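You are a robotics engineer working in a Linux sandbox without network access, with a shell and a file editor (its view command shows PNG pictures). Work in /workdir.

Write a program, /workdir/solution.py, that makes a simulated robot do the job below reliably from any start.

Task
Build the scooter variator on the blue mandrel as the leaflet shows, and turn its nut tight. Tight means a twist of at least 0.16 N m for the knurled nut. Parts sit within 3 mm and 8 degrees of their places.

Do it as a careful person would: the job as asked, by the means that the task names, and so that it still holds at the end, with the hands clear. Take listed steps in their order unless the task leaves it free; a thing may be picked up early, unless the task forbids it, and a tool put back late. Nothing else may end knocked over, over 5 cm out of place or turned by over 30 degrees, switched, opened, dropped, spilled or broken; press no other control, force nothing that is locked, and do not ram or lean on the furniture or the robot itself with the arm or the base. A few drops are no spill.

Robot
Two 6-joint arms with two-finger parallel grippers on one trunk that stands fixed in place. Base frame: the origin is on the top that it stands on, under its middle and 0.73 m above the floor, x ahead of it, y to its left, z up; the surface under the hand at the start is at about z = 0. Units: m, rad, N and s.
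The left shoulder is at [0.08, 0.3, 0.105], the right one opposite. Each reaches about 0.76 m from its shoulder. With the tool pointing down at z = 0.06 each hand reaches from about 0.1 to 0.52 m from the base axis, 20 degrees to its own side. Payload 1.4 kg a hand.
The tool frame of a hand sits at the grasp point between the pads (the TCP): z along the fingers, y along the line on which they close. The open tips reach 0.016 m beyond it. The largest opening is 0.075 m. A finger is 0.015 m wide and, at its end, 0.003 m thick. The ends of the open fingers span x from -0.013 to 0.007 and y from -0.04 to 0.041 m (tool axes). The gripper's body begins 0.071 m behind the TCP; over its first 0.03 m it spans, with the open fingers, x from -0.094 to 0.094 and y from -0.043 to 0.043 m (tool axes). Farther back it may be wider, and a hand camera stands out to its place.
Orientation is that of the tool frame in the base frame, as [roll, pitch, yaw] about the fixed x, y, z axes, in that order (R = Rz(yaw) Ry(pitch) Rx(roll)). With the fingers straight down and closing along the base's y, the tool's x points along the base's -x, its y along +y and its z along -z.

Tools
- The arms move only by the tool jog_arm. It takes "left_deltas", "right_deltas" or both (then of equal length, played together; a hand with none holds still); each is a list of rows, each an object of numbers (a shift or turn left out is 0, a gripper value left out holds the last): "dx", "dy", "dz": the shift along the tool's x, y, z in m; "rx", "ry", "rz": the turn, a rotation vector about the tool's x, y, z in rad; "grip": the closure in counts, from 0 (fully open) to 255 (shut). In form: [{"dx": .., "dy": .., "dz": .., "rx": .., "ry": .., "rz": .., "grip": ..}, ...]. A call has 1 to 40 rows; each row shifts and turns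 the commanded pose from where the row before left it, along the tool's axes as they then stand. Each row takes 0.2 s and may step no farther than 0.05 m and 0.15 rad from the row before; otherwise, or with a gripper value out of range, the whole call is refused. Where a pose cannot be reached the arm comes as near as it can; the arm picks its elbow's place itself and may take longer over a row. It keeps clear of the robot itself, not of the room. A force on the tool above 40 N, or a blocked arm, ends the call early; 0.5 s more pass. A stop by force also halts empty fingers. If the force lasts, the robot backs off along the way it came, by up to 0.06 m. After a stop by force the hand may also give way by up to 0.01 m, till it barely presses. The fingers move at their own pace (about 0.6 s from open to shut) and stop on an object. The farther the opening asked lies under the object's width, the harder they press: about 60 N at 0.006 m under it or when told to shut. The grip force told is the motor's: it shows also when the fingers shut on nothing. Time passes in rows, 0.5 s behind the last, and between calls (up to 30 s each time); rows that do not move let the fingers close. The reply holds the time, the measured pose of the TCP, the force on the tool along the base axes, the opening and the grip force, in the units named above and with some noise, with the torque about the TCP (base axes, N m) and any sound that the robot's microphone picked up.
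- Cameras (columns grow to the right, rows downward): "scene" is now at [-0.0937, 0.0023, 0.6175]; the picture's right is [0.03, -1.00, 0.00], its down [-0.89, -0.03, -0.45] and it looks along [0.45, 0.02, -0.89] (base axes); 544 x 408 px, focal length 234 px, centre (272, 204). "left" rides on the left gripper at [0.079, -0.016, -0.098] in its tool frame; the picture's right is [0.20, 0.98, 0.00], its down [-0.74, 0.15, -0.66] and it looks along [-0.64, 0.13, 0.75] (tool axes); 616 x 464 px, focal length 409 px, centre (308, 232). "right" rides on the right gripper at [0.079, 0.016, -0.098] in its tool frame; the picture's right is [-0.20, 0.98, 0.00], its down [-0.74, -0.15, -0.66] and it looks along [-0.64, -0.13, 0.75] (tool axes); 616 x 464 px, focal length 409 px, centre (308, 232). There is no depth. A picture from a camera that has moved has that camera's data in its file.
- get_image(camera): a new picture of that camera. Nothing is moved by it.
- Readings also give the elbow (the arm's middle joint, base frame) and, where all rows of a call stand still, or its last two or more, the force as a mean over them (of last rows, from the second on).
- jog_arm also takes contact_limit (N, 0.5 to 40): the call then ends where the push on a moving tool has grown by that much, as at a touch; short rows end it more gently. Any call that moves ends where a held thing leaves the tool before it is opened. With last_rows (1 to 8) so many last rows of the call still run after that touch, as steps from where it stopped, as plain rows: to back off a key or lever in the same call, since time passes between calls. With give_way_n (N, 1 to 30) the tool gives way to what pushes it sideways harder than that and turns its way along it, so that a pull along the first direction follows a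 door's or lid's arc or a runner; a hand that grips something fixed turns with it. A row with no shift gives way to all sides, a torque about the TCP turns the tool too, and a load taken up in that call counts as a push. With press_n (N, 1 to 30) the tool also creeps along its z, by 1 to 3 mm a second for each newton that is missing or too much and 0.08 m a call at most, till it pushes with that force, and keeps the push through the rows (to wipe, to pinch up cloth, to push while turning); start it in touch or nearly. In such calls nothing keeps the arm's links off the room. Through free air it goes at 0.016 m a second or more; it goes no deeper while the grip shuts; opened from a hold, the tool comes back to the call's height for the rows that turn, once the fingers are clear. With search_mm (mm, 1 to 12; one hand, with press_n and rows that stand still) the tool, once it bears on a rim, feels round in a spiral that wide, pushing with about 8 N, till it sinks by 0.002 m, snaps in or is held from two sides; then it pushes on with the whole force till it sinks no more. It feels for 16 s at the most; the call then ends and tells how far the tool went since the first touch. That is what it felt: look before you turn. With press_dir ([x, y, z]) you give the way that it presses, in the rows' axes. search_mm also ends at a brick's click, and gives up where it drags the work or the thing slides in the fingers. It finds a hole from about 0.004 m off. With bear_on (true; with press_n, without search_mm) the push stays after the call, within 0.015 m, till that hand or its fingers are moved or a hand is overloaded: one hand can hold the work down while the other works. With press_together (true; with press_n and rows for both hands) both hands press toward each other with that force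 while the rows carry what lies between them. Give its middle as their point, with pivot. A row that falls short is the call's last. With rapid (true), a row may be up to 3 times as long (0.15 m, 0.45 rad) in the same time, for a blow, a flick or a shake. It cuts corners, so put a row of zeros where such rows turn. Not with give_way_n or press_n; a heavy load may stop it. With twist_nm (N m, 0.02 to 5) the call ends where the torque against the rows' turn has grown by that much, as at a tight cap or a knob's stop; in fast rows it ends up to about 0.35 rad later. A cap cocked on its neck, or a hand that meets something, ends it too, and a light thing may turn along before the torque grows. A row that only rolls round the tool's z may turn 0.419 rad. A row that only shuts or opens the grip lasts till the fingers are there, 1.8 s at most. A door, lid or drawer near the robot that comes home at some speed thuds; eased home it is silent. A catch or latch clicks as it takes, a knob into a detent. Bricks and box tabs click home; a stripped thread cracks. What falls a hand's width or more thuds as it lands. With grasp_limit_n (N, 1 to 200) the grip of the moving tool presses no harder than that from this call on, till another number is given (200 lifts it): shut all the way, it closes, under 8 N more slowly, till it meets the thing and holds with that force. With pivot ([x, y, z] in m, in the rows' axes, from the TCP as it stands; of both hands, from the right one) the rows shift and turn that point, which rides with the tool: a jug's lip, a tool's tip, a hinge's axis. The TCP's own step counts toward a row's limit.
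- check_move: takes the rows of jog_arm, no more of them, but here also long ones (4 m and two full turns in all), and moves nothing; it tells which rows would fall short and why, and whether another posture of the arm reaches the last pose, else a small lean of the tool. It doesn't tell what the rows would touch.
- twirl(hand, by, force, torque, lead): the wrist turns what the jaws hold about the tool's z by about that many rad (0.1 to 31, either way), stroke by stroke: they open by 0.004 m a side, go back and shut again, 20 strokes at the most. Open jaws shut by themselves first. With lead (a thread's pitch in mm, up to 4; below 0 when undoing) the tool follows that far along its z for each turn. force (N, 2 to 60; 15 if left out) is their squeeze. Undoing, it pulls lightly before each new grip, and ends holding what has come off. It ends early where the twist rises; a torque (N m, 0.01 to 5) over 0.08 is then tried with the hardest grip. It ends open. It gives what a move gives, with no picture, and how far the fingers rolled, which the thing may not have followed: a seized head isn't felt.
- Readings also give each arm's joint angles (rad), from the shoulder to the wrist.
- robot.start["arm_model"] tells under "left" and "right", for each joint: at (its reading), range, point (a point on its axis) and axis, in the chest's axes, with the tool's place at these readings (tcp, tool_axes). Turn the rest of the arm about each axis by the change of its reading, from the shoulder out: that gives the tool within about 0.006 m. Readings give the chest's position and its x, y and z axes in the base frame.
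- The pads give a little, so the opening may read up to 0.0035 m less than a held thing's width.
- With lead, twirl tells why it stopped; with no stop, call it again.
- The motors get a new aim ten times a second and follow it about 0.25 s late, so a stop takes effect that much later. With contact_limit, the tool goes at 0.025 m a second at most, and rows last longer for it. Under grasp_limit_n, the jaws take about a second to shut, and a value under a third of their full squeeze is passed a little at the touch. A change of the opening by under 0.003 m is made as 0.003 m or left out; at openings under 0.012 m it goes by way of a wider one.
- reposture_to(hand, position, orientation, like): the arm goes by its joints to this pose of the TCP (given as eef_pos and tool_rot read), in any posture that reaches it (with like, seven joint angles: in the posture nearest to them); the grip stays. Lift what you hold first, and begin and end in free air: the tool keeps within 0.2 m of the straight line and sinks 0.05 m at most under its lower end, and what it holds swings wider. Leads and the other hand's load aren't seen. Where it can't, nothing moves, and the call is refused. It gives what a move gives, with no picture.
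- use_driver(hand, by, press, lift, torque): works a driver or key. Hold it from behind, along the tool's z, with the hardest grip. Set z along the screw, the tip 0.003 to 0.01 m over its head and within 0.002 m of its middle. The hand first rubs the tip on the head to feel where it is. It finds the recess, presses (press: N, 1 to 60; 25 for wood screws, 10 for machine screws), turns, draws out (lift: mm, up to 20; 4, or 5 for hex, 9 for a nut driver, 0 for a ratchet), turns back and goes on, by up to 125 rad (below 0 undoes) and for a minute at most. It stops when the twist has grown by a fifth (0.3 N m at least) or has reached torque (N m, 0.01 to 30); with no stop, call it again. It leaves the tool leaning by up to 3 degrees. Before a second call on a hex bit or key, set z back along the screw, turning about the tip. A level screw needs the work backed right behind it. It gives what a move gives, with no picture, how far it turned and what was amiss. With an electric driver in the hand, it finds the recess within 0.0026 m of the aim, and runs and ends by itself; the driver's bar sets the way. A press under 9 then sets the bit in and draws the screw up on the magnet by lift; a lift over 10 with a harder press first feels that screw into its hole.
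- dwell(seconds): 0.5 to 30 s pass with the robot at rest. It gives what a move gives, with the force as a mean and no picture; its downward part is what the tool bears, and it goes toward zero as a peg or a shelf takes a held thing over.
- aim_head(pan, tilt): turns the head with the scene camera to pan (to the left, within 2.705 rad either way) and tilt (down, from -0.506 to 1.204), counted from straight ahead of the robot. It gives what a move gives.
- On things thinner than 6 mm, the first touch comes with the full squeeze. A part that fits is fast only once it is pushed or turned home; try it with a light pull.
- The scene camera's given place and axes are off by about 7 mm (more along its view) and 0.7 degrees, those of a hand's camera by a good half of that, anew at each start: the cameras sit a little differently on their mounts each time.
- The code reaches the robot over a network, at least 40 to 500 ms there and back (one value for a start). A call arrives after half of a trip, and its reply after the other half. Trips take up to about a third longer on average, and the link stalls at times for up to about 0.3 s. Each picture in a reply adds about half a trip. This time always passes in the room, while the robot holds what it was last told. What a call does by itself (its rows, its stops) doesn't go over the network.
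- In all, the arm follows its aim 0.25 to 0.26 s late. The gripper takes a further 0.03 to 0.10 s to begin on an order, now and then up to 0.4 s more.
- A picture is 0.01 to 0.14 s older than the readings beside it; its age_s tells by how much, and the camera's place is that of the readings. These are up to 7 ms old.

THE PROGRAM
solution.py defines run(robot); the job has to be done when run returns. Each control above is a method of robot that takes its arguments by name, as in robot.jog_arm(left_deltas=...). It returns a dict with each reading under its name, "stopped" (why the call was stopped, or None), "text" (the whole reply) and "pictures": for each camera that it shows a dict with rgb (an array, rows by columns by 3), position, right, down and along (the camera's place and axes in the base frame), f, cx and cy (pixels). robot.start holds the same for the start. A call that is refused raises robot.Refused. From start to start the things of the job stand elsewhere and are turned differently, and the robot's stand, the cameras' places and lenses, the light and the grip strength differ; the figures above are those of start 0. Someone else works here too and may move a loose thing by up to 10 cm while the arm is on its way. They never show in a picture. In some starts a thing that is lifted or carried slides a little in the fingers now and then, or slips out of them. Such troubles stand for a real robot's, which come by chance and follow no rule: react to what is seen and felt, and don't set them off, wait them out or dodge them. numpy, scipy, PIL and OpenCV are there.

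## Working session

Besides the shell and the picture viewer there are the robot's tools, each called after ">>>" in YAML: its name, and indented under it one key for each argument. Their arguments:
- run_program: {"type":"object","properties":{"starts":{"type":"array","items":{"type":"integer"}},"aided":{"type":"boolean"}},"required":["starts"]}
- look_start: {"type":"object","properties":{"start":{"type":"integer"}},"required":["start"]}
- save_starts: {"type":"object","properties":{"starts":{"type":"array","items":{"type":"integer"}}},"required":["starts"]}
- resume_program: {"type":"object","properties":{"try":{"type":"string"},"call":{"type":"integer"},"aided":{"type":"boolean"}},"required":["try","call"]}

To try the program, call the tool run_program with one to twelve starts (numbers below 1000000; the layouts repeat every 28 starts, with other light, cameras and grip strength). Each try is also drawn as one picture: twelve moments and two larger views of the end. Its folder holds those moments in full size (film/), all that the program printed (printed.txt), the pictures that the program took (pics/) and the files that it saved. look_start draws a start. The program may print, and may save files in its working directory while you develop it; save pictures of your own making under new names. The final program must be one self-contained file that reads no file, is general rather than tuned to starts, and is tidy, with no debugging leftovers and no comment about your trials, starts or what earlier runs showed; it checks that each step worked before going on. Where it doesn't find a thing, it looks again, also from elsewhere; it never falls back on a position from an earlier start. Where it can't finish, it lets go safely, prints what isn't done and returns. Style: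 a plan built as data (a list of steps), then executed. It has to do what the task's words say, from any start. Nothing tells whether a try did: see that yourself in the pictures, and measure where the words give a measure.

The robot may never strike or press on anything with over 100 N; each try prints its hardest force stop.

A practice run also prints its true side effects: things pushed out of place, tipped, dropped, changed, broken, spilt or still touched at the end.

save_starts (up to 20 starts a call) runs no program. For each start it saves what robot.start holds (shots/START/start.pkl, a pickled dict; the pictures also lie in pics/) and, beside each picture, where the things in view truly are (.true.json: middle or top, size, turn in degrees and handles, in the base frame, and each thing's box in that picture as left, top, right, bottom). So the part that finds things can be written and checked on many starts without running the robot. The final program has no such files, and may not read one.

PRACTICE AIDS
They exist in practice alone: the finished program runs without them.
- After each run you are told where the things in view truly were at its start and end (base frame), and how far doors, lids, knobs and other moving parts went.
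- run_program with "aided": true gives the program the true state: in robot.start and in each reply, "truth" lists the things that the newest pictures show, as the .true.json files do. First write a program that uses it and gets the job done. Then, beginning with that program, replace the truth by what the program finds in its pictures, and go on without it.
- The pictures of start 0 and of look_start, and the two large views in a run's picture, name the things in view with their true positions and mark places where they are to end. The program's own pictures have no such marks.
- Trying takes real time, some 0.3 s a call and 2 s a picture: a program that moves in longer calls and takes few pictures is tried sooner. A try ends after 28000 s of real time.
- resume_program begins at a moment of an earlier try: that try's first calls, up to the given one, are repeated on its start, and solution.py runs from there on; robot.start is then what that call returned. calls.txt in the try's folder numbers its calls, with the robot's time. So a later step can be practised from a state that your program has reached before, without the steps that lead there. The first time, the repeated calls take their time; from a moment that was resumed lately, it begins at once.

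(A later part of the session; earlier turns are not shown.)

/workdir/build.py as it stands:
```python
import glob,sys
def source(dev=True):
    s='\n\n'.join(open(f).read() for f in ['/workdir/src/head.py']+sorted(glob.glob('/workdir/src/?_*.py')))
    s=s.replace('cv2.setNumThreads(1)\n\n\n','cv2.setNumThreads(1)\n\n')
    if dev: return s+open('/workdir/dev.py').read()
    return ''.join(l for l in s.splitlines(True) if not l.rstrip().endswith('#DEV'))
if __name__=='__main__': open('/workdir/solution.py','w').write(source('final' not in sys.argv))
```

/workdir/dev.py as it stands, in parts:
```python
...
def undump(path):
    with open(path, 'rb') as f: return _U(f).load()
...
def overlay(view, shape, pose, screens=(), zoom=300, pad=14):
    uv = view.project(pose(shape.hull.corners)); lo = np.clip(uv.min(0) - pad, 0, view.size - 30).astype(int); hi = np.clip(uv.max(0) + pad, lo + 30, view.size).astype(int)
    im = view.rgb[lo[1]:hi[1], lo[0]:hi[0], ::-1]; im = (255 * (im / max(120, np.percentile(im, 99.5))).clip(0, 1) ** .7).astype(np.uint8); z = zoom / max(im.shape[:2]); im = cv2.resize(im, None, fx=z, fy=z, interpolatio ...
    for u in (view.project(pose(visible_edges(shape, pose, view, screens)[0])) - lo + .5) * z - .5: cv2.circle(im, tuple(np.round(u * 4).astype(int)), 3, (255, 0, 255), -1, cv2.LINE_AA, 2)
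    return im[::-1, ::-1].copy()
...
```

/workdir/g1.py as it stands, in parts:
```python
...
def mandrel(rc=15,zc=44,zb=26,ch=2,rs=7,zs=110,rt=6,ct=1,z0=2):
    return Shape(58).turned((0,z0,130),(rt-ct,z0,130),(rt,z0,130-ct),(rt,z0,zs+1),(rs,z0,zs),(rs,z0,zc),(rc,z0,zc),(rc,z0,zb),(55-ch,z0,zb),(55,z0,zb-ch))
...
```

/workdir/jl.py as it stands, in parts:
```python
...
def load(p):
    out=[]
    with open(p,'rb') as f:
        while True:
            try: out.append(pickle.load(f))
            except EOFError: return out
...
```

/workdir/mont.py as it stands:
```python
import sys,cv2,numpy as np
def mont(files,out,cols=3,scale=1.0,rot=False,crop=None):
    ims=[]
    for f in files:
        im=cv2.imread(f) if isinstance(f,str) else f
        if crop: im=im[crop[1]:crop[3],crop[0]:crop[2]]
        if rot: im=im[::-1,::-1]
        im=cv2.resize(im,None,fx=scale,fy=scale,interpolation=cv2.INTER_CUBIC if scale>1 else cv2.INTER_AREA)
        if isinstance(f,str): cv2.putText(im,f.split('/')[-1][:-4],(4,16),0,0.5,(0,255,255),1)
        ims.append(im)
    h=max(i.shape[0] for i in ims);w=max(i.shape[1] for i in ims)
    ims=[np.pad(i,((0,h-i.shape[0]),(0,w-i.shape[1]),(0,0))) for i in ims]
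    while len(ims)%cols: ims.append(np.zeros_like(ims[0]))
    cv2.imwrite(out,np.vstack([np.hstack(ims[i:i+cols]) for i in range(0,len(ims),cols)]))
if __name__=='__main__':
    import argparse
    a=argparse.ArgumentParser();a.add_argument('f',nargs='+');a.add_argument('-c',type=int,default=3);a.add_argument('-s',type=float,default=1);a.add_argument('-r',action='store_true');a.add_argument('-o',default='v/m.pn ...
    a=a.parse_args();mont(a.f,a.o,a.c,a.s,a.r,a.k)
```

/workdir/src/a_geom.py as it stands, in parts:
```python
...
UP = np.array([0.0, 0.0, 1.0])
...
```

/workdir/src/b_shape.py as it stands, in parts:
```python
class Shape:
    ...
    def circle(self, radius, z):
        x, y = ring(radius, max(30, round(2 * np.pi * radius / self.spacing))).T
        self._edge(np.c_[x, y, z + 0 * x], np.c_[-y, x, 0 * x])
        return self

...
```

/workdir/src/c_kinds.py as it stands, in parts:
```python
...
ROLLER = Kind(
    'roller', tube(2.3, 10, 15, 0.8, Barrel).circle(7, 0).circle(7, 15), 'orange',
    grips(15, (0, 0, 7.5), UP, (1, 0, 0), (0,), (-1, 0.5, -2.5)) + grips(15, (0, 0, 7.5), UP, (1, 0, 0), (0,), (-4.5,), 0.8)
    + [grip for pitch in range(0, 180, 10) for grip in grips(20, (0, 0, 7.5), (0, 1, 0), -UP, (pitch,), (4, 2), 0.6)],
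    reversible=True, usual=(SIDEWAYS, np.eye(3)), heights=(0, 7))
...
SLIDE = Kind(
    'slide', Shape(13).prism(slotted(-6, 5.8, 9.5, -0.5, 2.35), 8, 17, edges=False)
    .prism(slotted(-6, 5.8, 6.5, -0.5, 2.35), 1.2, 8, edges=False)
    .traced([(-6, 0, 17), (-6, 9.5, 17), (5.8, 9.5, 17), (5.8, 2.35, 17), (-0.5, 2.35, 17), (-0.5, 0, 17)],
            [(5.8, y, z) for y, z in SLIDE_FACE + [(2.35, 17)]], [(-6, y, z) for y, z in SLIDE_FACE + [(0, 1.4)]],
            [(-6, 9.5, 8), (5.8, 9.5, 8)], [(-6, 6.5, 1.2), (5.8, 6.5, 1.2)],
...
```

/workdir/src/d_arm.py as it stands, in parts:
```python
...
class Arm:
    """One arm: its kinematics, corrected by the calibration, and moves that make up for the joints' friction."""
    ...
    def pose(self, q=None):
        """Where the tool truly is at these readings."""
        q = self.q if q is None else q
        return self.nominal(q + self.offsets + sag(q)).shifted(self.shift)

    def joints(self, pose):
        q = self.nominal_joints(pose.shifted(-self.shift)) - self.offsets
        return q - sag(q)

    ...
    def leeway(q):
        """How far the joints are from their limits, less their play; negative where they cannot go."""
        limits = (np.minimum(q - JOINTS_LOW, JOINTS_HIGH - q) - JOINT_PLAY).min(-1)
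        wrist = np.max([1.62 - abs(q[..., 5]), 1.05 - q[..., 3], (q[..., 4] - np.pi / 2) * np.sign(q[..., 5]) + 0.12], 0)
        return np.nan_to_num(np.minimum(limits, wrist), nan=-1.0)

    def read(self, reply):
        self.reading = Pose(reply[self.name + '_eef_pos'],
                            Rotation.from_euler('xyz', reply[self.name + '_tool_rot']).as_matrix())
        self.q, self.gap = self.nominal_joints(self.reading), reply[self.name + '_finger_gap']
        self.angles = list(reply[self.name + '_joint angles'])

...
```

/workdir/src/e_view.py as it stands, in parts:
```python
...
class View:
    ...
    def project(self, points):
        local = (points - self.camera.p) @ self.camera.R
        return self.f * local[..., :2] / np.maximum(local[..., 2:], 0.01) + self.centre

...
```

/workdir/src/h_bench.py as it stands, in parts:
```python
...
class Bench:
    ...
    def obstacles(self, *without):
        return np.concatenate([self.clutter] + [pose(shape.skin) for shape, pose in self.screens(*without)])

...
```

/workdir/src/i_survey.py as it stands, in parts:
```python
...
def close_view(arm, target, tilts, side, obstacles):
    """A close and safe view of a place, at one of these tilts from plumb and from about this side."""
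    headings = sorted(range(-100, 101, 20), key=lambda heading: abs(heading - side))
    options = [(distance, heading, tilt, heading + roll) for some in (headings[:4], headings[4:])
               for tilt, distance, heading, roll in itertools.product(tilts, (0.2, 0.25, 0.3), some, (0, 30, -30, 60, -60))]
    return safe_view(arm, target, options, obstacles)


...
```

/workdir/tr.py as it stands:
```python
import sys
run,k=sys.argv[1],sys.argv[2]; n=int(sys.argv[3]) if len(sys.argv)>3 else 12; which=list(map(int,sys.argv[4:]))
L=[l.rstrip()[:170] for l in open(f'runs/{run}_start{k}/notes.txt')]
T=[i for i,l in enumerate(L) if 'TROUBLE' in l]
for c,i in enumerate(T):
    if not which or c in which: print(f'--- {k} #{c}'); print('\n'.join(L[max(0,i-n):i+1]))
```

```bash
cd /workdir && python tr.py 019 34 9 1 2 3; python tr.py 019 35 7 0 1 2 3;  python tr.py 019 38 14 0; for k in 29 34 35 38; do echo == $k; grep -i "out of reach\|fall short" runs/019_start$k/texts.txt | grep -v check_move | cut -c1-420; done
```

```text
--- 34 #1
[949 1556] sink 8 [ 0.3 -1.   0.  -1.   1.1 -1.2] [8.0, -8.1, 3.9]
[950 1558] sink 0 [ 0.1  1.   0.9 -0.2 -0.6 -0.8] [7.6, -7.6, 4.7]
[953 1561] stack  0.51 988 [ 0.   0.2 -2.1 -1.   0.4  0. ]
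[953 1561]   yaw sliding pulley 0.5 [-0.]
[953 1561]   yaw ramp plate 0.46 [0.]
[953 1561] seated spacer 0.59 294 [-0.3  0.   1.2  0.8  0.5 -0.5]
[953 1561]    truth [ 0.1  0.6 -0.6] tilt 0 0.9 yaw 175.0 -50.4
[954 1564] ===== 20 start the nut
[969 1564] plan nut 3 0.45 0.0 [1.4 0.9 0.9 1.1 1.7 0.4] [0.9 0.4 1.3 1.2 1.7 0.6]
[1055 1570] TROUBLE the left arm finds no free way
--- 34 #2
[1070 1629]   yaw sliding pulley 0.58 [-0.5]
[1070 1629]   yaw ramp plate 0.66 [1.5]
[1070 1629] stack  0.55 1535 [ 0.9  0.5  0.   0.1 -0.  -0.6]
[1070 1629]   yaw sliding pulley 0.61 [0.4]
[1070 1629]   yaw ramp plate 0.56 [-0.2]
[1070 1629] stack  0.54 1587 [-2.  -1.3 -0.8 -0.3  0.4  0.3]
[1070 1629]   yaw sliding pulley 0.57 [0.7]
[1070 1629]   yaw ramp plate 0.62 [0.8]
[1083 1629] plan nut 3 0.5 0.0 [1.4 0.9 0.9 1.1 1.7 0.8] [0.9 0.4 1.3 1.2 1.7 0.6]
[1106 1656] TROUBLE the left arm stopped: out of reach
--- 34 #3
[1070 1629] stack  0.55 1535 [ 0.9  0.5  0.   0.1 -0.  -0.6]
[1070 1629]   yaw sliding pulley 0.61 [0.4]
[1070 1629]   yaw ramp plate 0.56 [-0.2]
[1070 1629] stack  0.54 1587 [-2.  -1.3 -0.8 -0.3  0.4  0.3]
[1070 1629]   yaw sliding pulley 0.57 [0.7]
[1070 1629]   yaw ramp plate 0.62 [0.8]
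[1083 1629] plan nut 3 0.5 0.0 [1.4 0.9 0.9 1.1 1.7 0.8] [0.9 0.4 1.3 1.2 1.7 0.6]
[1106 1656] TROUBLE the left arm stopped: out of reach
[1134 1681] plan nut 1 0.5 0.0 [ 1.5  0.7  1.3  0.7  1.6 -0.1] [0.9 0.2 1.5 1.  1.8 0.6]
[1157 1708] TROUBLE the left arm stopped: out of reach
--- 35 #0
[409 543] seated roller 0.53 57 [-0.  -0.1  0.5 -0.2  0.  -2.5]
[409 543]    truth [-17.9 -21.    1.8] tilt 11 90.7 yaw 108.0 166.7
[409 543]    truth [-0.9  0.   1.8] tilt 11 90.7 yaw -13.0 166.7
[410 545] ===== 9 put in roller 3 of 6
[463 545] stage roller left 24 1.08 0.0 [ 48.9 -62.4   9.9] [378.9 330.4  21.3]
[470 570] part roller 0.64 195 [-1.4  0.   5.2 -0.1  0.1  0.1]
[470 570]    truth [-4.6 -2.3  5.1] tilt 0 90.1 yaw -66.0 114.0
[472 573] TROUBLE the left arm stopped: out of reach
--- 35 #1
[870 1102]    truth [-0.8 -2.2  6.6] tilt 0 0.6 yaw -117.0 -114.0
[878 1112] part slide 0.59 189 [ 0.4 -1.2 -0.8  0.1  0.3 -2.8]
[878 1112]    truth [-0.4 -3.4  5.7] tilt 0 0.7 yaw -117.0 -116.9
[886 1123] part slide 0.58 189 [ 0.2  1.4  0.9 -0.1 -0.3  2.9]
[886 1123]    truth [-0.2 -2.   6.6] tilt 0 0.6 yaw -117.0 -114.0
[887 1125] at grip [-0.8  0.7  5.5 -6.1 -0.6  1.8]
[890 1131] at grip [-0.4  1.9 -4.2  6.4  0.6  1.1]
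[890 1131] TROUBLE something is in the way at the slide
--- 35 #2
[1014 1314]   yaw ramp plate 0.49 [0.4]
[1014 1314] seated slide 0.61 217 [ 0.2  0.5 -0.1 -2.   0.5  0.2]
[1014 1314]    truth [-0.5 -1.8  0.8] tilt 0 2.6 yaw 77.0 77.0
[1015 1317] ===== 19 put on the spacer
[1029 1317] plan spacer 1 0.41 0.0 [ 1.  -0.5  2.6  1.   1.2 -1.4] [0.7 0.2 1.6 1.  1.6 0.1]
[1041 1335] part spacer 0.67 353 [-1.6 -1.   1.  -0.3  0.5  0. ]
[1041 1335]    truth [-3.7 -2.6  3.6] tilt 0 0.6 yaw 108.0 -0.0
[1043 1337] TROUBLE the left arm stopped: out of reach
--- 35 #3
[1014 1314]    truth [-0.5 -1.8  0.8] tilt 0 2.6 yaw 77.0 77.0
[1015 1317] ===== 19 put on the spacer
[1029 1317] plan spacer 1 0.41 0.0 [ 1.  -0.5  2.6  1.   1.2 -1.4] [0.7 0.2 1.6 1.  1.6 0.1]
[1041 1335] part spacer 0.67 353 [-1.6 -1.   1.  -0.3  0.5  0. ]
[1041 1335]    truth [-3.7 -2.6  3.6] tilt 0 0.6 yaw 108.0 -0.0
[1043 1337] TROUBLE the left arm stopped: out of reach
[1058 1344] plan spacer 1 0.34 0.0 [ 1.  -0.7  2.7  0.9  1.3 -0.8] [0.7 0.2 1.6 1.  1.6 0.1]
[1064 1353] TROUBLE the left arm stopped: out of reach
--- 38 #0
[500 712] aim [ -1.   -0.3 -30.7] 0.6
[507 722] hold roller 0.45 16 [-0.   0.  -0.1  0.2 -0.  -0.2]
[507 722]    truth [-0.  -0.9 -0.5] tilt 30 89.5 yaw 56.0 -123.1
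[507 722] stack  0.5 1134 [-0.3  0.8  0.4 -0.1  1.  -0.2]
[507 722] aim [-0.1  0.2 -1.1] 0.5
[508 724] sink 5 [-0.4 -0.3 -0.2 -0.2  2.4  1.8] [2.0, 1.3, 2.3]
[511 727] stack  0.49 1147 [-1.1  0.9  1.5 -0.1  0.8 -3.1]
[511 727] seated roller 0.54 28 [-0.1 -0.2 -0.6 -0.   0.  -1.1]
[511 727]    truth [-2.  -1.4  0.9] tilt 34 89.4 yaw 53.0 -127.4
[511 727]    truth [25.  -3.4  0.9] tilt 11 89.4 yaw -67.0 -127.4
[511 727]    truth [-13.   24.6   0.9] tilt 12 89.4 yaw -7.0 -127.4
[512 729] ===== 13 check the rollers
[649 737] ===== 14 put on the ramp plate
[649 737] plan ramp plate 161 0.27 0.0 [0.8 0.5 1.6 0.7 1.7 0.5] [ 0.7 -0.1  2.   0.9  1.7  0.4]
[711 773] TROUBLE the left arm finds no free way
== 29
== 34
== 35
== 38
```

```bash
cd /workdir && sed -n '472p' runs/019_start35/texts.txt | cut -c1-600; sed -n '471,473p' runs/019_start35/calls.txt | cut -c1-300; ls runs/019_start35 ; grep -n "^47[0-3] \|^104[2-3] \|^106[3-4] " runs/019_start35/texts.txt | cut -c1-500; grep -n "^110[4-6] \|^1054 \|^1000 " runs/019_start34/texts.txt | cut -c1-500;  grep -n "^51[3-9] \|^52[0-3] " runs/019_start38/texts.txt | cut -c1-500; cat jl.py
```

```text
472 572.6 reposture_to  ||  
471 571.8 s jog_arm
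472 572.6 s reposture_to
473 574.1 s dwell
cache.pkl
calls.txt
film
film.png
job10_call590.pkl
job11_call650.pkl
job12_call707.pkl
job13_call773.pkl
job14_call785.pkl
job15_call822.pkl
job16_call822.pkl
job17_call848.pkl
job18_call959.pkl
job19_call1015.pkl
job1_call147.pkl
job2_call147.pkl
job3_call205.pkl
job4_call248.pkl
job5_call282.pkl
job6_call282.pkl
job7_call321.pkl
job8_call363.pkl
job9_call410.pkl
joints.pkl
notes.txt
ov
pics
printed.txt
solution.py
survey.pkl
texts.txt
470:470 570.5 get_image  || taken 
471:471 571.8 jog_arm  ||  
472:472 572.6 reposture_to  ||  
473:473 574.1 dwell  ||  
1042:1042 1336.4 jog_arm  ||  
1043:1043 1337.2 reposture_to  ||  
1063:1063 1351.8 jog_arm  ||  
1064:1064 1352.6 reposture_to  ||  
1000:1000 1570.2 check_move  || left hand would fall short: row 17, 20, 21, 22, 23, 24, 25, 26, 27 (row 17: the  
1054:1054 1570.2 check_move  || left hand would fall short: row 29, 30 (row 29: the arm would meet the robot's b 
1104:1104 1653.6 jog_arm  ||  
1105:1105 1654.6 jog_arm  ||  
1106:1106 1655.7 reposture_to  ||  
513:513 730.1 jog_arm  ||  
514:514 730.1 check_move  || every row is in reach 
515:515 735.9 jog_arm  ||  
516:516 736.8 reposture_to  ||  
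517:517 736.8 check_move  || left hand would fall short: row 2, 3, 4, 5, 6, 7, 8, 9, 10, 11, 12, 32 (row 2: j 
518:518 736.8 check_move  || left hand would fall short: row 3, 5, 6, 7, 8, 9, 10, 11, 12, 36 (row 3: joint 4 
519:519 736.8 check_move  || left hand would fall short: row 3, 5, 6, 7, 8, 9, 10, 11, 12, 16, 18, 22 (row 3: 
520:520 736.8 check_move  || left hand would fall short: row 2, 3, 4, 5, 6, 7, 8, 9, 10, 11, 12, 34, 35 (row  
521:521 736.8 check_move  || left hand would fall short: row 3, 5, 6, 7, 8, 9, 10, 11, 12, 16, 18, 22 (row 3: 
522:522 736.8 check_move  || left hand would fall short: row 3, 5, 6, 7, 8, 9, 10, 11, 12, 38 (row 3: joint 4 
523:523 736.8 check_move  || left hand would fall short: row 3, 5, 6, 7, 8, 9, 10, 11, 12, 14, 16, 18, 19, 21 
import pickle,sys,numpy as np
np.set_printoptions(precision=1,suppress=True,linewidth=230,formatter={'float':lambda x:f'{x:6.1f}'})
def load(p):
    out=[]
    with open(p,'rb') as f:
        while True:
            try: out.append(pickle.load(f))
            except EOFError: return out
if __name__=='__main__':
    R=load(f'runs/{sys.argv[1]}/joints.pkl');a,b=int(sys.argv[2]),int(sys.argv[3])
    for r in R:
        if not a<=r[1]<=b: continue
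        if r[0]=='look': print(r[1],'look  drift',(r[6]-r[3])*1e3); continue
        tag,n,arm,q,cmd,held,before,path,commands,ways,learn,carried=r
        print(n,tag[:6],'need',(path[-1]-before[0])*1e3,'miss',(q-path[-1])*1e3,'cmd-q',(cmd-q)*1e3,'w',''.join('-0+'[int(w)+1] for w in ways),len(path))
```

```bash
cd /workdir && cat > t1.py <<'E'
exec(open('off.py').read())
from jl import load
np.set_printoptions(precision=2,formatter=None)
R=load('runs/019_start38/joints.pkl')
for r in R[-4:]: print(r[0],r[1],r[3],r[4])
j=undump('runs/019_start38/job14_call649.pkl'); a=j.left
print('q',a.q,'angles',a.angles,'cmd',a.command,a.leeway(a.q),a.pose().p)
j=undump('runs/019_start38/job13_call512.pkl'); a=j.left; Arm.is_barred=lambda s,t:False
target=j.mandrel.pose(0.09*UP); print('from',a.q,a.angles)
for tilts,heading in (((35, 45, 25), -70), ((10, 20, 30), 0), ((35, 45, 25), 70)):
    q=close_view(a,target,tilts,heading,j.bench.obstacles()); print(q,a.leeway(q),a.pose(q).p)
E
timeout 100 python t1.py; grep "^517 \|^518 " runs/019_start38/texts.txt | cut -c1-900; ls runs/019_start38/film | head -20
```

```text
go_straight 508 [0.42 0.07 1.87 1.19 1.54 1.44] [0.42 0.08 1.88 1.17 1.56 1.43]
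go_straight 510 [0.42 0.05 1.8  1.27 1.54 1.44] [0.42 0.04 1.78 1.28 1.54 1.44]
go_straight 512 [0.42 0.05 1.75 1.33 1.54 1.44] [0.42 0.03 1.72 1.35 1.54 1.44]
travel 513 [0.41 0.05 1.71 1.37 1.54 1.43] [0.42 0.05 1.68 1.39 1.54 1.43]
q [-1.92 -0.76  2.    2.66  1.31 -2.07] angles [1.171, -1.059, 0.0, 1.976, 1.452, 1.798, 1.033] cmd [-0.04 -1.    1.94  1.63  0.98  0.09] -1.1440320682846612 [0.11 0.2  0.25]
from [0.42 0.05 1.75 1.33 1.54 1.44] [0.415, 0.049, 0.0, 1.745, 1.328, 1.541, 1.435]
[ 0.63 -0.19  1.78  1.35  1.4  -1.84] 0.16604479403290986 [0.29 0.15 0.18]
[0.2  0.01 1.72 1.4  1.13 0.95] 0.11916779010257596 [0.29 0.15 0.18]
[ 0.67 -0.11  1.7   1.34  1.66  1.08] 0.17585617438731874 [0.26 0.12 0.18]
517 736.8 check_move  || left hand would fall short: row 2, 3, 4, 5, 6, 7, 8, 9, 10, 11, 12, 32 (row 2: j 
518 736.8 check_move  || left hand would fall short: row 3, 5, 6, 7, 8, 9, 10, 11, 12, 36 (row 3: joint 4 
00_0s.png
01_34s.png
02_71s.png
03_93s.png
04_139s.png
05_215s.png
06_299s.png
07_416s.png
08_575s.png
09_674s.png
10_789s.png
11_885s.png
```

```bash
cd /workdir && python tr.py 019 29 9 1 2 3 4; python tr.py 019 31 9 1 2 3; grep -A28 "== 14 put on the ramp" runs/019_start34/notes.txt | grep -v "truth\|yaw" | cut -c1-150
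```

```text
--- 29 #1
[617 853]    truth [18.  19.6  0.5] tilt 4 90.3 yaw -10.0 111.9
[618 855] ===== 11 put in roller 5 of 6
[618 855] stage roller right 0 0.01 0.0 [433.9 -22.9   8.7] [205.3  -2.8  26.2]
[632 881] part roller 0.68 97 [ 0.9  3.3 -0.8 -0.  -0.  -0.7]
[632 881]    truth [ 0.9  3.  -2.1] tilt 0 89.9 yaw -137.0 42.9
[636 886] part roller 0.57 85 [ 1.8 -0.2 -1.1 -0.1 -0.1 -0.9]
[636 886]    truth [ 2.7  2.8 -3.2] tilt 0 89.8 yaw -137.0 42.1
[637 888] at grip [-1.9 -1.6 -1.5 -5.2  3.6 -5.1]
[640 893] at grip [ 1.6 -0.9  4.9  1.6 -6.6 -0.5]
[640 893] TROUBLE something is in the way at the roller
--- 29 #2
[879 1256]   yaw ramp plate 0.63 [-0.]
[879 1256] seated ramp plate 0.65 313 [ 0.6  0.1 -0.8  0.4 -0.3  0.3]
[879 1256]    truth [ 1.1 -0.7 -0.6] tilt 0 0.5 yaw 169.0 79.4
[880 1259] ===== 15 true up the ramp plate
[880 1259] ramp askew -0.531826169711229
[880 1259] ===== 16 put on slide 1 of 3
[882 1259] plan slide 3 0.39 0.0 [ 1.5  0.3  1.9  1.   1.4 -1.8] [ 0.7  0.5  1.3  1.2  1.6 -0. ]
[890 1272] part slide 0.66 189 [-2.6  0.4  0.5 -0.3  0.3  0.9]
[890 1272]    truth [-2.8  0.4  0.7] tilt 0 0.5 yaw 177.0 177.5
[892 1274] TROUBLE the left arm stopped: out of reach
--- 29 #3
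[1088 1567] put down [-0.5 -1.1  2.1 -2.1 -0.1  2.2]
[1091 1570] part nut 0.54 368 [ 0.1 -1.1  3.2  0.6  0.3  0. ]
[1094 1577] plan nut 0 0.05 0.0 [ 1.3  0.2  2.1  0.6  1.6 -0. ] [0.8 0.2 1.6 1.1 1.8 0.6]
[1101 1589] part nut 0.68 375 [ 0.5 -3.7 -2.5 -1.  -0.1  0. ]
[1108 1598] part nut 0.64 376 [-0.2 -0.3  0.1  0.1 -0.2  0. ]
[1109 1600] at grip [ 1.  -1.1 -0.1 -8.4 -4.1 -3.9]
[1109 1600] at grip [ 1.  -1.1 -0.1 -8.4 -4.1 -3.9]
[1110 1602] gap 30.8 32.0
[1112 1604] hold nut 0.63 287 [ 0.4  0.4  0.5 -0.7 -0.5  0.2]
[1112 1604] TROUBLE the nut is held askew
--- 29 #4
[1118 1615] hold nut 0.66 286 [ 0.1  0.  -0.3  0.1  0.1 -0. ]
[1120 1618] put down [ 0.6 -0.3  0.5 -0.7 -3.3 -3.5]
[1123 1622] part nut 0.65 372 [-0.  -0.8 -0.8  0.4 -0.6 -0. ]
[1137 1641] plan nut 1 0.52 0.0 [-0.1 -0.1  2.3  0.5  1.6 -0. ] [0.8 0.2 1.6 1.1 1.8 0.6]
[1144 1654] part nut 0.67 376 [ 0.4  0.2 -0.5  0.1  0.2  0. ]
[1145 1656] at grip [-0.   0.1 -0.   3.1  2.8 -1.3]
[1145 1656] at grip [-0.   0.1 -0.   3.1  2.8 -1.3]
[1146 1657] gap 30.8 32.0
[1148 1660] hold nut 0.67 290 [ 0.7  0.4 -0.2  0.   0.1 -0. ]
[1148 1660] TROUBLE the nut is held askew
--- 31 #1
[694 1040] again roller 0.64 164 [  -0.2    0.4    0.   -24.4  -22.9 -176.2]
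[694 1040]    truth [0.2 1.  1.1] tilt 18 88.2 yaw 50.0 -129.2
[694 1040]    truth [  8.2 -24.    1.1] tilt 11 88.2 yaw 173.0 -129.2
[694 1040]    truth [-27.8   6.    1.1] tilt 11 88.2 yaw 109.0 -129.2
[694 1040] ===== 14 put on the ramp plate
[694 1040] plan ramp plate 221 0.39 0.0 [ 1.   1.   0.8  1.   1.6 -0. ] [ 0.8  0.2  1.7  0.9  1.5 -0.2]
[700 1053] stack  0.49 1254 [-0.1 -1.3  1.3 -0.1  0.6 -0.1]
[706 1061] part ramp plate 0.71 378 [ 0.4 -2.1  3.1 -0.2  0.3 -0.1]
[706 1061]    truth [ 1.9 -2.4  1.8] tilt 0 0.3 yaw 46.0 76.7
[706 1061] TROUBLE the left arm cannot reach
--- 31 #2
[1078 1630] put down [ 0.8  0.4  2.  -1.3  0.9 -1.9]
[1081 1633] part nut 0.53 354 [-0.  -1.8  3.8  0.6  0.3  0. ]
[1084 1640] plan nut 0 0.04 0.0 [ 1.3  0.1  2.1  0.5  1.6 -0. ] [0.8 0.2 1.5 1.1 1.7 0.6]
[1090 1650] part nut 0.66 375 [ 0.9 -4.5 -2.7 -0.7 -0.2  0. ]
[1092 1652] part nut 0.65 374 [ 0.1  0.3  0.1 -0.1  0.1 -0. ]
[1093 1654] at grip [  0.7  -2.2  -0.8 -11.8  -4.9  -4.3]
[1094 1656] at grip [ 0.2 -0.4 -0.5 -1.9 -3.3 -3.9]
[1095 1657] gap 30.7 32.0
[1097 1659] hold nut 0.6 275 [-0.6  0.5  0.2 -0.7 -0.9  0.2]
[1097 1659] TROUBLE the nut is held askew
--- 31 #3
[1103 1670] hold nut 0.67 275 [ 0.2 -0.1 -0.3  0.4  0.4 -0.1]
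[1105 1674] put down [-0.2 -0.2  0.4 -3.4  0.5  0.8]
[1108 1677] part nut 0.64 372 [ 0.5  0.8  0.2  0.5 -0.5 -0. ]
[1122 1696] plan nut 1 0.36 0.0 [-0.1 -0.1  2.4  0.5  1.6  0.1] [0.8 0.2 1.5 1.1 1.7 0.6]
[1128 1707] part nut 0.64 373 [-0.4 -0.3 -0.9  0.1  0.   0. ]
[1129 1710] at grip [-0.3  0.5  0.8 -0.  -0.1  3.6]
[1129 1710] at grip [-0.3  0.5  0.8 -0.  -0.1  3.6]
[1130 1711] gap 30.2 32.0
[1132 1714] hold nut 0.64 271 [-0.4  0.5 -0.2 -0.  -0.3  0. ]
[1132 1714] TROUBLE the nut is held askew
[708 1139] ===== 14 put on the ramp plate
[708 1139] plan ramp plate 187 0.51 0.0 [0.9 0.8 1.  0.7 1.9 0.5] [1.  0.1 1.8 0.8 1.9 0.6]
[714 1151] stack  0.44 1126 [ 0.5 -0.1  0.1 -0.2  0.  -0.2]
[724 1171] part ramp plate 0.73 375 [ 1.2 -1.1  2.  -0.1 -0.   0. ]
[725 1174] at grip [-0.1  0.1 -0.3  0.3 -2.9  1.3]
[725 1174] at grip [-0.1  0.1 -0.3  0.3 -2.9  1.3]
[726 1175] gap 24.8 26.000000000000004
[728 1177] hold ramp plate 0.66 317 [1.4 0.1 2.3 0.1 0.3 0. ]
[733 1190] hold ramp plate 0.61 318 [-0.1  0.   0.  -0.2 -0.1 -0.1]
[733 1190] aim [-19.8  -0.4  -4.1] 3.8
[742 1204] hold ramp plate 0.62 318 [-0.1  0.   0.1 -0.  -0.   0. ]
[742 1204] aim [-9.3 -0.1  1.1] 2.2
[750 1216] hold ramp plate 0.61 318 [ 0. -0. -0. -0.  0. -0.]
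[750 1216] aim [-12.4  -0.1   0.2] 2.6
[758 1229] hold ramp plate 0.62 318 [-0. -0.  0.  0. -0.  0.]
[758 1229] aim [-13.5  -0.6   0.6] 2.5
[766 1241] hold ramp plate 0.62 318 [ 0.   0.  -0.  -0.1  0.  -0. ]
[766 1241] aim [-10.2  -0.2  -0.2] 2.5
[774 1254] hold ramp plate 0.62 318 [-0. -0.  0.  0. -0.  0.]
[774 1254] aim [-10.2  -0.2  -0. ] 2.5
[782 1266] hold ramp plate 0.63 318 [ 0. -0. -0.  0.  0.  0.]
```

```bash
cd /workdir && python jl.py 019_start34 735 745 | cut -c1-200; cat > t1.py <<'E'
exec(open('off.py').read())
from jl import load
np.set_printoptions(precision=3,formatter=None)
for k,a,b in ((34,741,742),(35,1041,1044),(35,1060,1064),(35,470,473),(29,889,893),(34,1100,1106),(34,1150,1157),(31,703,707)):
  for r in load(f'runs/019_start{k}/joints.pkl'):
    if a<=r[1]<=b: print(k,r[0],r[1],r[3],r[4])
E
timeout 100 python t1.py; python jl.py 019_start29 633 641 | cut -c1-200;  python jl.py 019_start35 880 891 | cut -c1-200
```

```text
735 settle need [  -3.5  -11.2   36.0   41.4    1.4    0.3] miss [   1.4    1.6    0.0  -42.6    0.0    1.0] cmd-q [   7.8  -37.6    5.6   24.4   14.5   12.2] w +-+-++ 3
736 settle need [   0.0   -1.6   -0.0   42.6    0.0    0.0] miss [  -0.8   -1.3   -3.4  -47.0    0.2    1.6] cmd-q [   1.2  -35.1    9.0   31.3   -4.0   -2.5] w 0-+-00 3
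737 settle need [   0.0    1.3    3.4   47.0    0.0    0.0] miss [   0.6   -0.9    3.0  -45.4    0.5   -0.8] cmd-q [  -0.2  -35.1    3.5   30.6   -4.3   -0.1] w 0-+-00 3
739 settle need [   0.0    1.2   -3.4   45.4    0.0    0.0] miss [  -2.0   -2.9   -7.8  -45.9   -1.1   -1.5] cmd-q [   2.4  -32.9   13.6   31.1   -2.7    0.6] w 0-+-00 3
740 settle need [   0.0    2.9    7.8   45.9    0.0    0.0] miss [   0.0   -0.7   -2.3  -43.7   -0.0   -0.2] cmd-q [   0.4  -34.4   10.0   28.9   -3.8   -0.8] w 0-+-00 3
741 settle need [   0.0    0.7    2.3   43.7    0.0    0.0] miss [   0.1   -4.0   10.5  -44.9   -0.0    1.6] cmd-q [   0.3  -30.9   -2.2   30.2   -3.8   -2.6] w 0-+-00 3
743 settle need [   0.0    4.7  -11.8   46.1    0.0    0.0] miss [   0.9    1.6   -6.2  -44.4   -0.3   -1.7] cmd-q [  -0.4  -35.5   12.0   29.6   -3.5    0.7] w 0-+-00 3
744 settle need [   0.0   -1.6    6.2   44.4    0.0    0.0] miss [   0.4    0.8    5.6  -45.1    0.2    0.9] cmd-q [  -0.0  -35.1    1.7   30.3   -4.0   -1.8] w 0-+-00 3
745 settle need [   0.0   -0.8   -5.6   45.1    0.0    0.0] miss [  -1.2   -1.4    6.9  -45.8   -0.4   -0.3] cmd-q [   1.6  -33.1   -1.0   31.1   -3.4   -0.7] w 0-+-00 3
34 settle 741 [ 0.748  0.396  1.184  1.439  1.053 -1.683] [ 0.748  0.365  1.182  1.469  1.049 -1.686]
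35 cross 1061 [ 1.038 -0.677  2.348  1.24   1.284 -0.829] [ 1.043 -0.688  2.326  1.265  1.295 -0.812]
29 settle 889 [ 1.468  0.225  1.826  1.096  1.412 -1.782] [ 1.469  0.243  1.843  1.072  1.412 -1.781]
31 cross 703 [ 0.976  1.005  0.591  1.139  1.565 -0.011] [0.984 1.047 0.54  1.166 1.584 0.001]
31 settle 705 [ 0.976  1.027  0.555  1.154  1.565 -0.014] [0.984 0.982 0.578 1.129 1.584 0.001]
633 settle need [   4.4   16.9  -30.3   10.7    5.5   17.3] miss [   1.1  -12.5   12.2   -4.0   -0.1    1.9] cmd-q [   6.2  -24.9   -0.8  -17.0   17.2   11.5] w +-+-++ 3
634 settle need [   0.0   12.5  -12.2    4.0    0.0    0.0] miss [  -0.7   -6.8    6.0    1.5   -0.7   -0.8] cmd-q [   0.2  -28.1    2.8  -21.6    1.3    0.3] w 0-+-00 3
635 settle need [   0.0    6.8   -6.0   -1.5    0.0    0.0] miss [  -2.3    0.6   -2.3    4.7   -2.9   -0.3] cmd-q [   1.8  -33.8    9.7  -25.1    3.4   -0.2] w 0-+-00 3
637 go_str need [  -0.4    9.4   96.3 -109.0    7.5   11.3] miss [  -0.3    4.9  -14.8    3.9   -2.9   -5.0] cmd-q [  -0.2   21.6   22.7  -25.4   20.1   17.9] w 0++-++ 4
638 settle need [   0.0   -4.9   14.8   -3.9    0.0    0.0] miss [   2.2    2.1    4.5   -1.4   -2.2   -1.0] cmd-q [  -2.7   24.4    3.5  -20.2    2.8    0.5] w 0++-00 3
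639 settle need [  -1.9   -2.1   -4.5    1.4    5.2    5.9] miss [   3.2   16.2  -13.9   14.9   -1.3    3.0] cmd-q [   3.8   10.1   21.4  -36.3   18.5   10.0] w +++-++ 3
640 settle need [  -3.2  -16.2   13.9  -14.9    1.3   -3.0] miss [   2.5    5.9    9.3   -9.0   -2.3    2.5] cmd-q [   4.2   19.4   -0.8  -13.5   19.6   10.2] w +++-++ 3
880 settle need [   0.0   16.2  -37.3   20.9    0.0    0.0] miss [  -1.3  -14.4   -1.7    2.9   -2.1   -1.3] cmd-q [   0.4  -20.9   14.1  -29.9    1.7    1.0] w 0-+-00 3
881 settle need [   0.0   14.4    1.7   -2.9    0.0    0.0] miss [  -0.4   -8.3   12.8   -6.2    0.9    2.2] cmd-q [  -0.4  -24.5    0.1  -21.6   -1.2   -2.6] w 0-+-00 3
883 settle need [   0.0    0.0   -8.1    0.0    0.0    0.0] miss [  -0.4    1.3   -6.1   -0.8    1.5    0.5] cmd-q [  -0.5   -2.7   16.4   -0.7   -1.8   -0.9] w 00+000 3
884 settle need [   0.0    4.5    6.1   10.8    0.0    0.0] miss [  -0.2   -3.4   -1.8   -3.6   -0.1   -0.5] cmd-q [  -0.6  -27.3   13.7  -22.6   -0.2    0.2] w 0-+-00 3
885 settle need [   0.0    3.4    1.8    3.6    0.0    0.0] miss [  -1.0   -5.2   38.3  -25.2   -0.2    0.8] cmd-q [   0.2  -24.6  -26.0   -0.1   -0.1   -1.2] w 0-+-00 3
887 go_str need [   5.9  -44.2  167.3 -152.1   25.4   41.9] miss [  -0.7   15.5   -8.6    0.0    0.2   -3.1] cmd-q [   7.1  -44.6   18.4  -22.8   14.4   17.0] w +-+-++ 3
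888 settle need [   0.0  -15.5    8.6   -0.0    0.0    0.0] miss [  -3.2    7.2   -8.4    6.8   -1.7   -2.3] cmd-q [   2.4   20.2   18.2  -29.7    1.4    2.0] w 0++-00 3
889 settle need [   3.9   -7.2    8.4   -6.8    1.5    5.4] miss [   1.2    3.7    4.1   -6.9    1.0    0.7] cmd-q [   5.2   23.0    6.6  -16.6   13.6   13.3] w +++-++ 3
890 settle need [   0.0   -3.7   -4.1    6.9    0.0    0.0] miss [  -1.4    3.2  -20.8   11.5   -2.8   -1.3] cmd-q [   0.5   23.2   31.1  -34.3    2.4    0.9] w 0++-00 3
```

```bash
cd /workdir && python tr.py 019 36 12 0; python tr.py 019 36 22 1; grep -A14 "TROUBLE the slide is not seen" runs/019_start36/notes.txt | grep -v yaw\ [sr] | cut -c1-160; ls runs/019_start36/ov/*.jpg | grep -i "again\|seated" | tail -8
```

```text
--- 36 #0
[461 763] at grip [ 0.1  0.5  1.3  2.6 -3.5  1.5]
[461 763] at grip [ 0.1  0.5  1.3  2.6 -3.5  1.5]
[462 764] gap 14.1 15.0
[464 767] hold roller 0.65 44 [ 0.9 -0.5 -1.4 -0.6 -0.  -0.3]
[464 767]    truth [-1.9  0.3 -0.7] tilt 0 90.7 yaw -53.0 127.8
[468 774] hold roller 0.56 43 [-0.3  0.1  0.3  1.  -0.   0.6]
[468 774]    truth [ 0.8 -0.4 -1.8] tilt 21 89.1 yaw 169.0 -11.8
[470 778] put down [ 0.2  0.6 -0.  -1.1 -0.   0.6]
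[473 782] part roller 0.73 76 [ 6.6 -1.8 -1.4 -0.5  0.1 -0.4]
[473 782]    truth [-0.3 -1.2 -1.4] tilt 24 89.5 yaw 169.0 -11.7
[476 789] plan roller 0 0.65 0.0015 [0.9 0.7 1.2 1.1 1.7 0.6] [ 0.7 -0.1  2.1  0.9  1.4 -0.6]
[482 801] part roller 0.02 64 [15.7 -6.8  9.5  0.5 -0.1  1.4]
[482 801] TROUBLE the roller is not in its place
--- 36 #1
[685 1151] gap 17.8 19.0
[687 1153] hold slide 0.63 106 [ 0.9  0.3  0.4 -0.1  1.   0.5]
[687 1153]    truth [-0.8  1.5  0.9] tilt 0 0.6 yaw 72.0 71.7
[691 1159] hold slide 0.63 107 [-0.4  0.1  0.7 -0.1  0.5 -0.1]
[691 1159]    truth [ 2.1  0.4 -0. ] tilt 0 1.4 yaw 18.0 17.6
[691 1159] stack  0.54 437 [-0.9  0.7  0.9 -0.3  0.4  0.2]
[691 1159]   yaw sliding pulley 0.4 [-0.]
[691 1159]   yaw ramp plate 0.63 [-0.6]
[691 1159] aim [ -3.5  -0.8 -19.5] 1.0
[694 1164] hold slide 0.58 87 [-0.3  0.   0.4 -0.3  0.2 -0.3]
[694 1164]    truth [ 2.6  0.9 -1.1] tilt 1 0.7 yaw 18.0 18.2
[694 1164] stack  0.53 573 [-0.5  0.5  0.1 -0.1  0.3  0.2]
[694 1164]   yaw sliding pulley 0.41 [-0.3]
[694 1164]   yaw ramp plate 0.64 [-0.3]
[694 1164] aim [-0.5 -0.3 -0.2] 0.6
[695 1167] sink 10 [ 0.  -0.2  0.6  0.1 -1.9 -2.6] [5.7, -6.1, 4.1]
[697 1171] sink 0 [-0.9  0.3  5.5  0.4  0.5 -2.2] [-0.6, -1.9, 9.0]
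[700 1175] stack  0.56 468 [-0.2  0.8  0.4 -0.2  0.5 -0.1]
[700 1175]   yaw sliding pulley 0.23 [0.4]
[700 1175]   yaw ramp plate 0.65 [0.4]
[700 1175] seated slide 0.22 121 [ 0.2 -0.1  1.   2.1  0.8  2.1]
[700 1175]    truth [ 1.2 -0.1 -3.7] tilt 40 2.3 yaw 13.0 19.8
[700 1175] TROUBLE the slide is not seen in its seat
[700 1175] TROUBLE the slide is not seen in its seat
[717 1201] stack  0.53 1156 [ 0.1  0.7 -0.8 -0.1  0.2 -0.4]
[717 1201] stack  0.54 991 [-1.7  0.7 -0.8 -0.2  0.   0.2]
[717 1201] stack  0.51 1193 [-0.7 -0.9  0.3 -0.1 -0.1 -0.4]
[717 1201] again slide 0.32 504 [-0.4 -0.8  4.4 -3.8  3.2 -2.6]
[717 1201]    truth [ 0.6 -0.7 -0.3] tilt 40 5.4 yaw 13.0 14.9
[729 1221] review spacer 0.74 [-0.4  0.5  0. ]
[729 1221] review slide 0.62 [-0.6  0.8  0.5]
[729 1221] stock slide [229.3 114.2  17. ] 0.77 True
runs/019_start36/ov/0533_seated.jpg
runs/019_start36/ov/0596_seated.jpg
runs/019_start36/ov/0609_again.jpg
runs/019_start36/ov/0643_seated.jpg
runs/019_start36/ov/0675_seated.jpg
runs/019_start36/ov/0700_seated.jpg
runs/019_start36/ov/0717_again.jpg
runs/019_start36/ov/0774_seated.jpg
```

```bash
cd /workdir && cd runs/019_start36/ov && ls | grep -E "^0(47[0-9]|48[0-9]).*jpg" | tr '\n' ' '; cd /workdir; cat > t1.py <<'E'
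exec(open('off.py').read())
ims=[]
for n in ('0694_hold','0700_seated','0717_again','0774_seated'):
    v,t,p,b=undump(f'runs/019_start36/ov/{n}.pkl')
    im=overlay(v,SLIDE.shape,p,(),420,40); im=cv2.resize(im,(420,420)); ims.append(im)
cv2.imwrite('v/a.png',np.hstack(ims[:3]))
ims=[]
for n in ('0473_part','0482_part'):
    v,t,p,b=undump(f'runs/019_start36/ov/{n}.pkl'); im=v.rgb[...,::-1].copy()
    for u in v.project(b(ROLLER.shape.points)): cv2.circle(im,tuple(u.astype(int)),1,(255,0,255))
    ims.append(im[::-1,::-1])
a=cv2.imread('v/a.png'); b=np.hstack(ims); b=cv2.resize(b,(1260,int(b.shape[0]*1260/b.shape[1]))); cv2.imwrite('v/a.png',np.vstack([a,b]))
E
timeout 100 python t1.py; grep -A40 "TROUBLE the slide is not seen" runs/019_start36/notes.txt | grep -v yaw\ [sr] | cut -c1-160 | tail -26 | grep -v truth
```

```text
0473_part.jpg 0482_part.jpg [729 1221] review slide 0.62 [-0.6  0.8  0.5]
[729 1221] stock slide [229.3 114.2  17. ] 0.77 True
[729 1221] stage slide left 148 1.14 0.0 [379.6 102.5   0.5] [326.  376.   23.5]
[736 1244] part slide 0.61 224 [ 0.6 -2.4 -2.4 -0.4  0.1 -0.3]
[737 1246] at grip [-0.6 -0.4  0.   1.3 -0.2 -2.7]
[737 1246] at grip [-0.6 -0.4  0.   1.3 -0.2 -2.7]
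[738 1248] gap 11.5 12.0
[740 1250] hold slide 0.6 105 [-0.4  0.3  0.3  1.  -0.4  0.1]
[745 1259] hold slide 0.62 106 [ 0.3  0.1 -0.4 -0.4 -0.2 -0.8]
[747 1264] put down [ 0.2  1.   0.8  1.2  3.  -0.5]
[750 1267] part slide 0.61 224 [-0.9 -1.9  1.2  0.3 -0.  -0.8]
[750 1267] plan slide 3 0.34 0.0 [-0.2  0.1  2.1  0.8  1.5 -0.7] [ 0.9  0.2  1.7  1.2  1.4 -0.9]
[756 1277] part slide 0.69 189 [ 1.6 -0.9 -1.4 -0.1 -0.5  0.9]
[757 1280] at grip [-0.  -0.1 -0.   2.   0.3  2.5]
[757 1280] at grip [-0.  -0.1 -0.   2.   0.3  2.5]
[758 1281] gap 17.8 19.0
[760 1284] hold slide 0.59 105 [-0.3  0.2  0.5  0.   0.8 -0.4]
[765 1297] hold slide 0.64 105 [-0.6  0.2  1.  -0.   0.   0.5]
[765 1297] stack  0.45 470 [ 0.3 -0.8 -0.6 -0.2  0.8  0.8]
```

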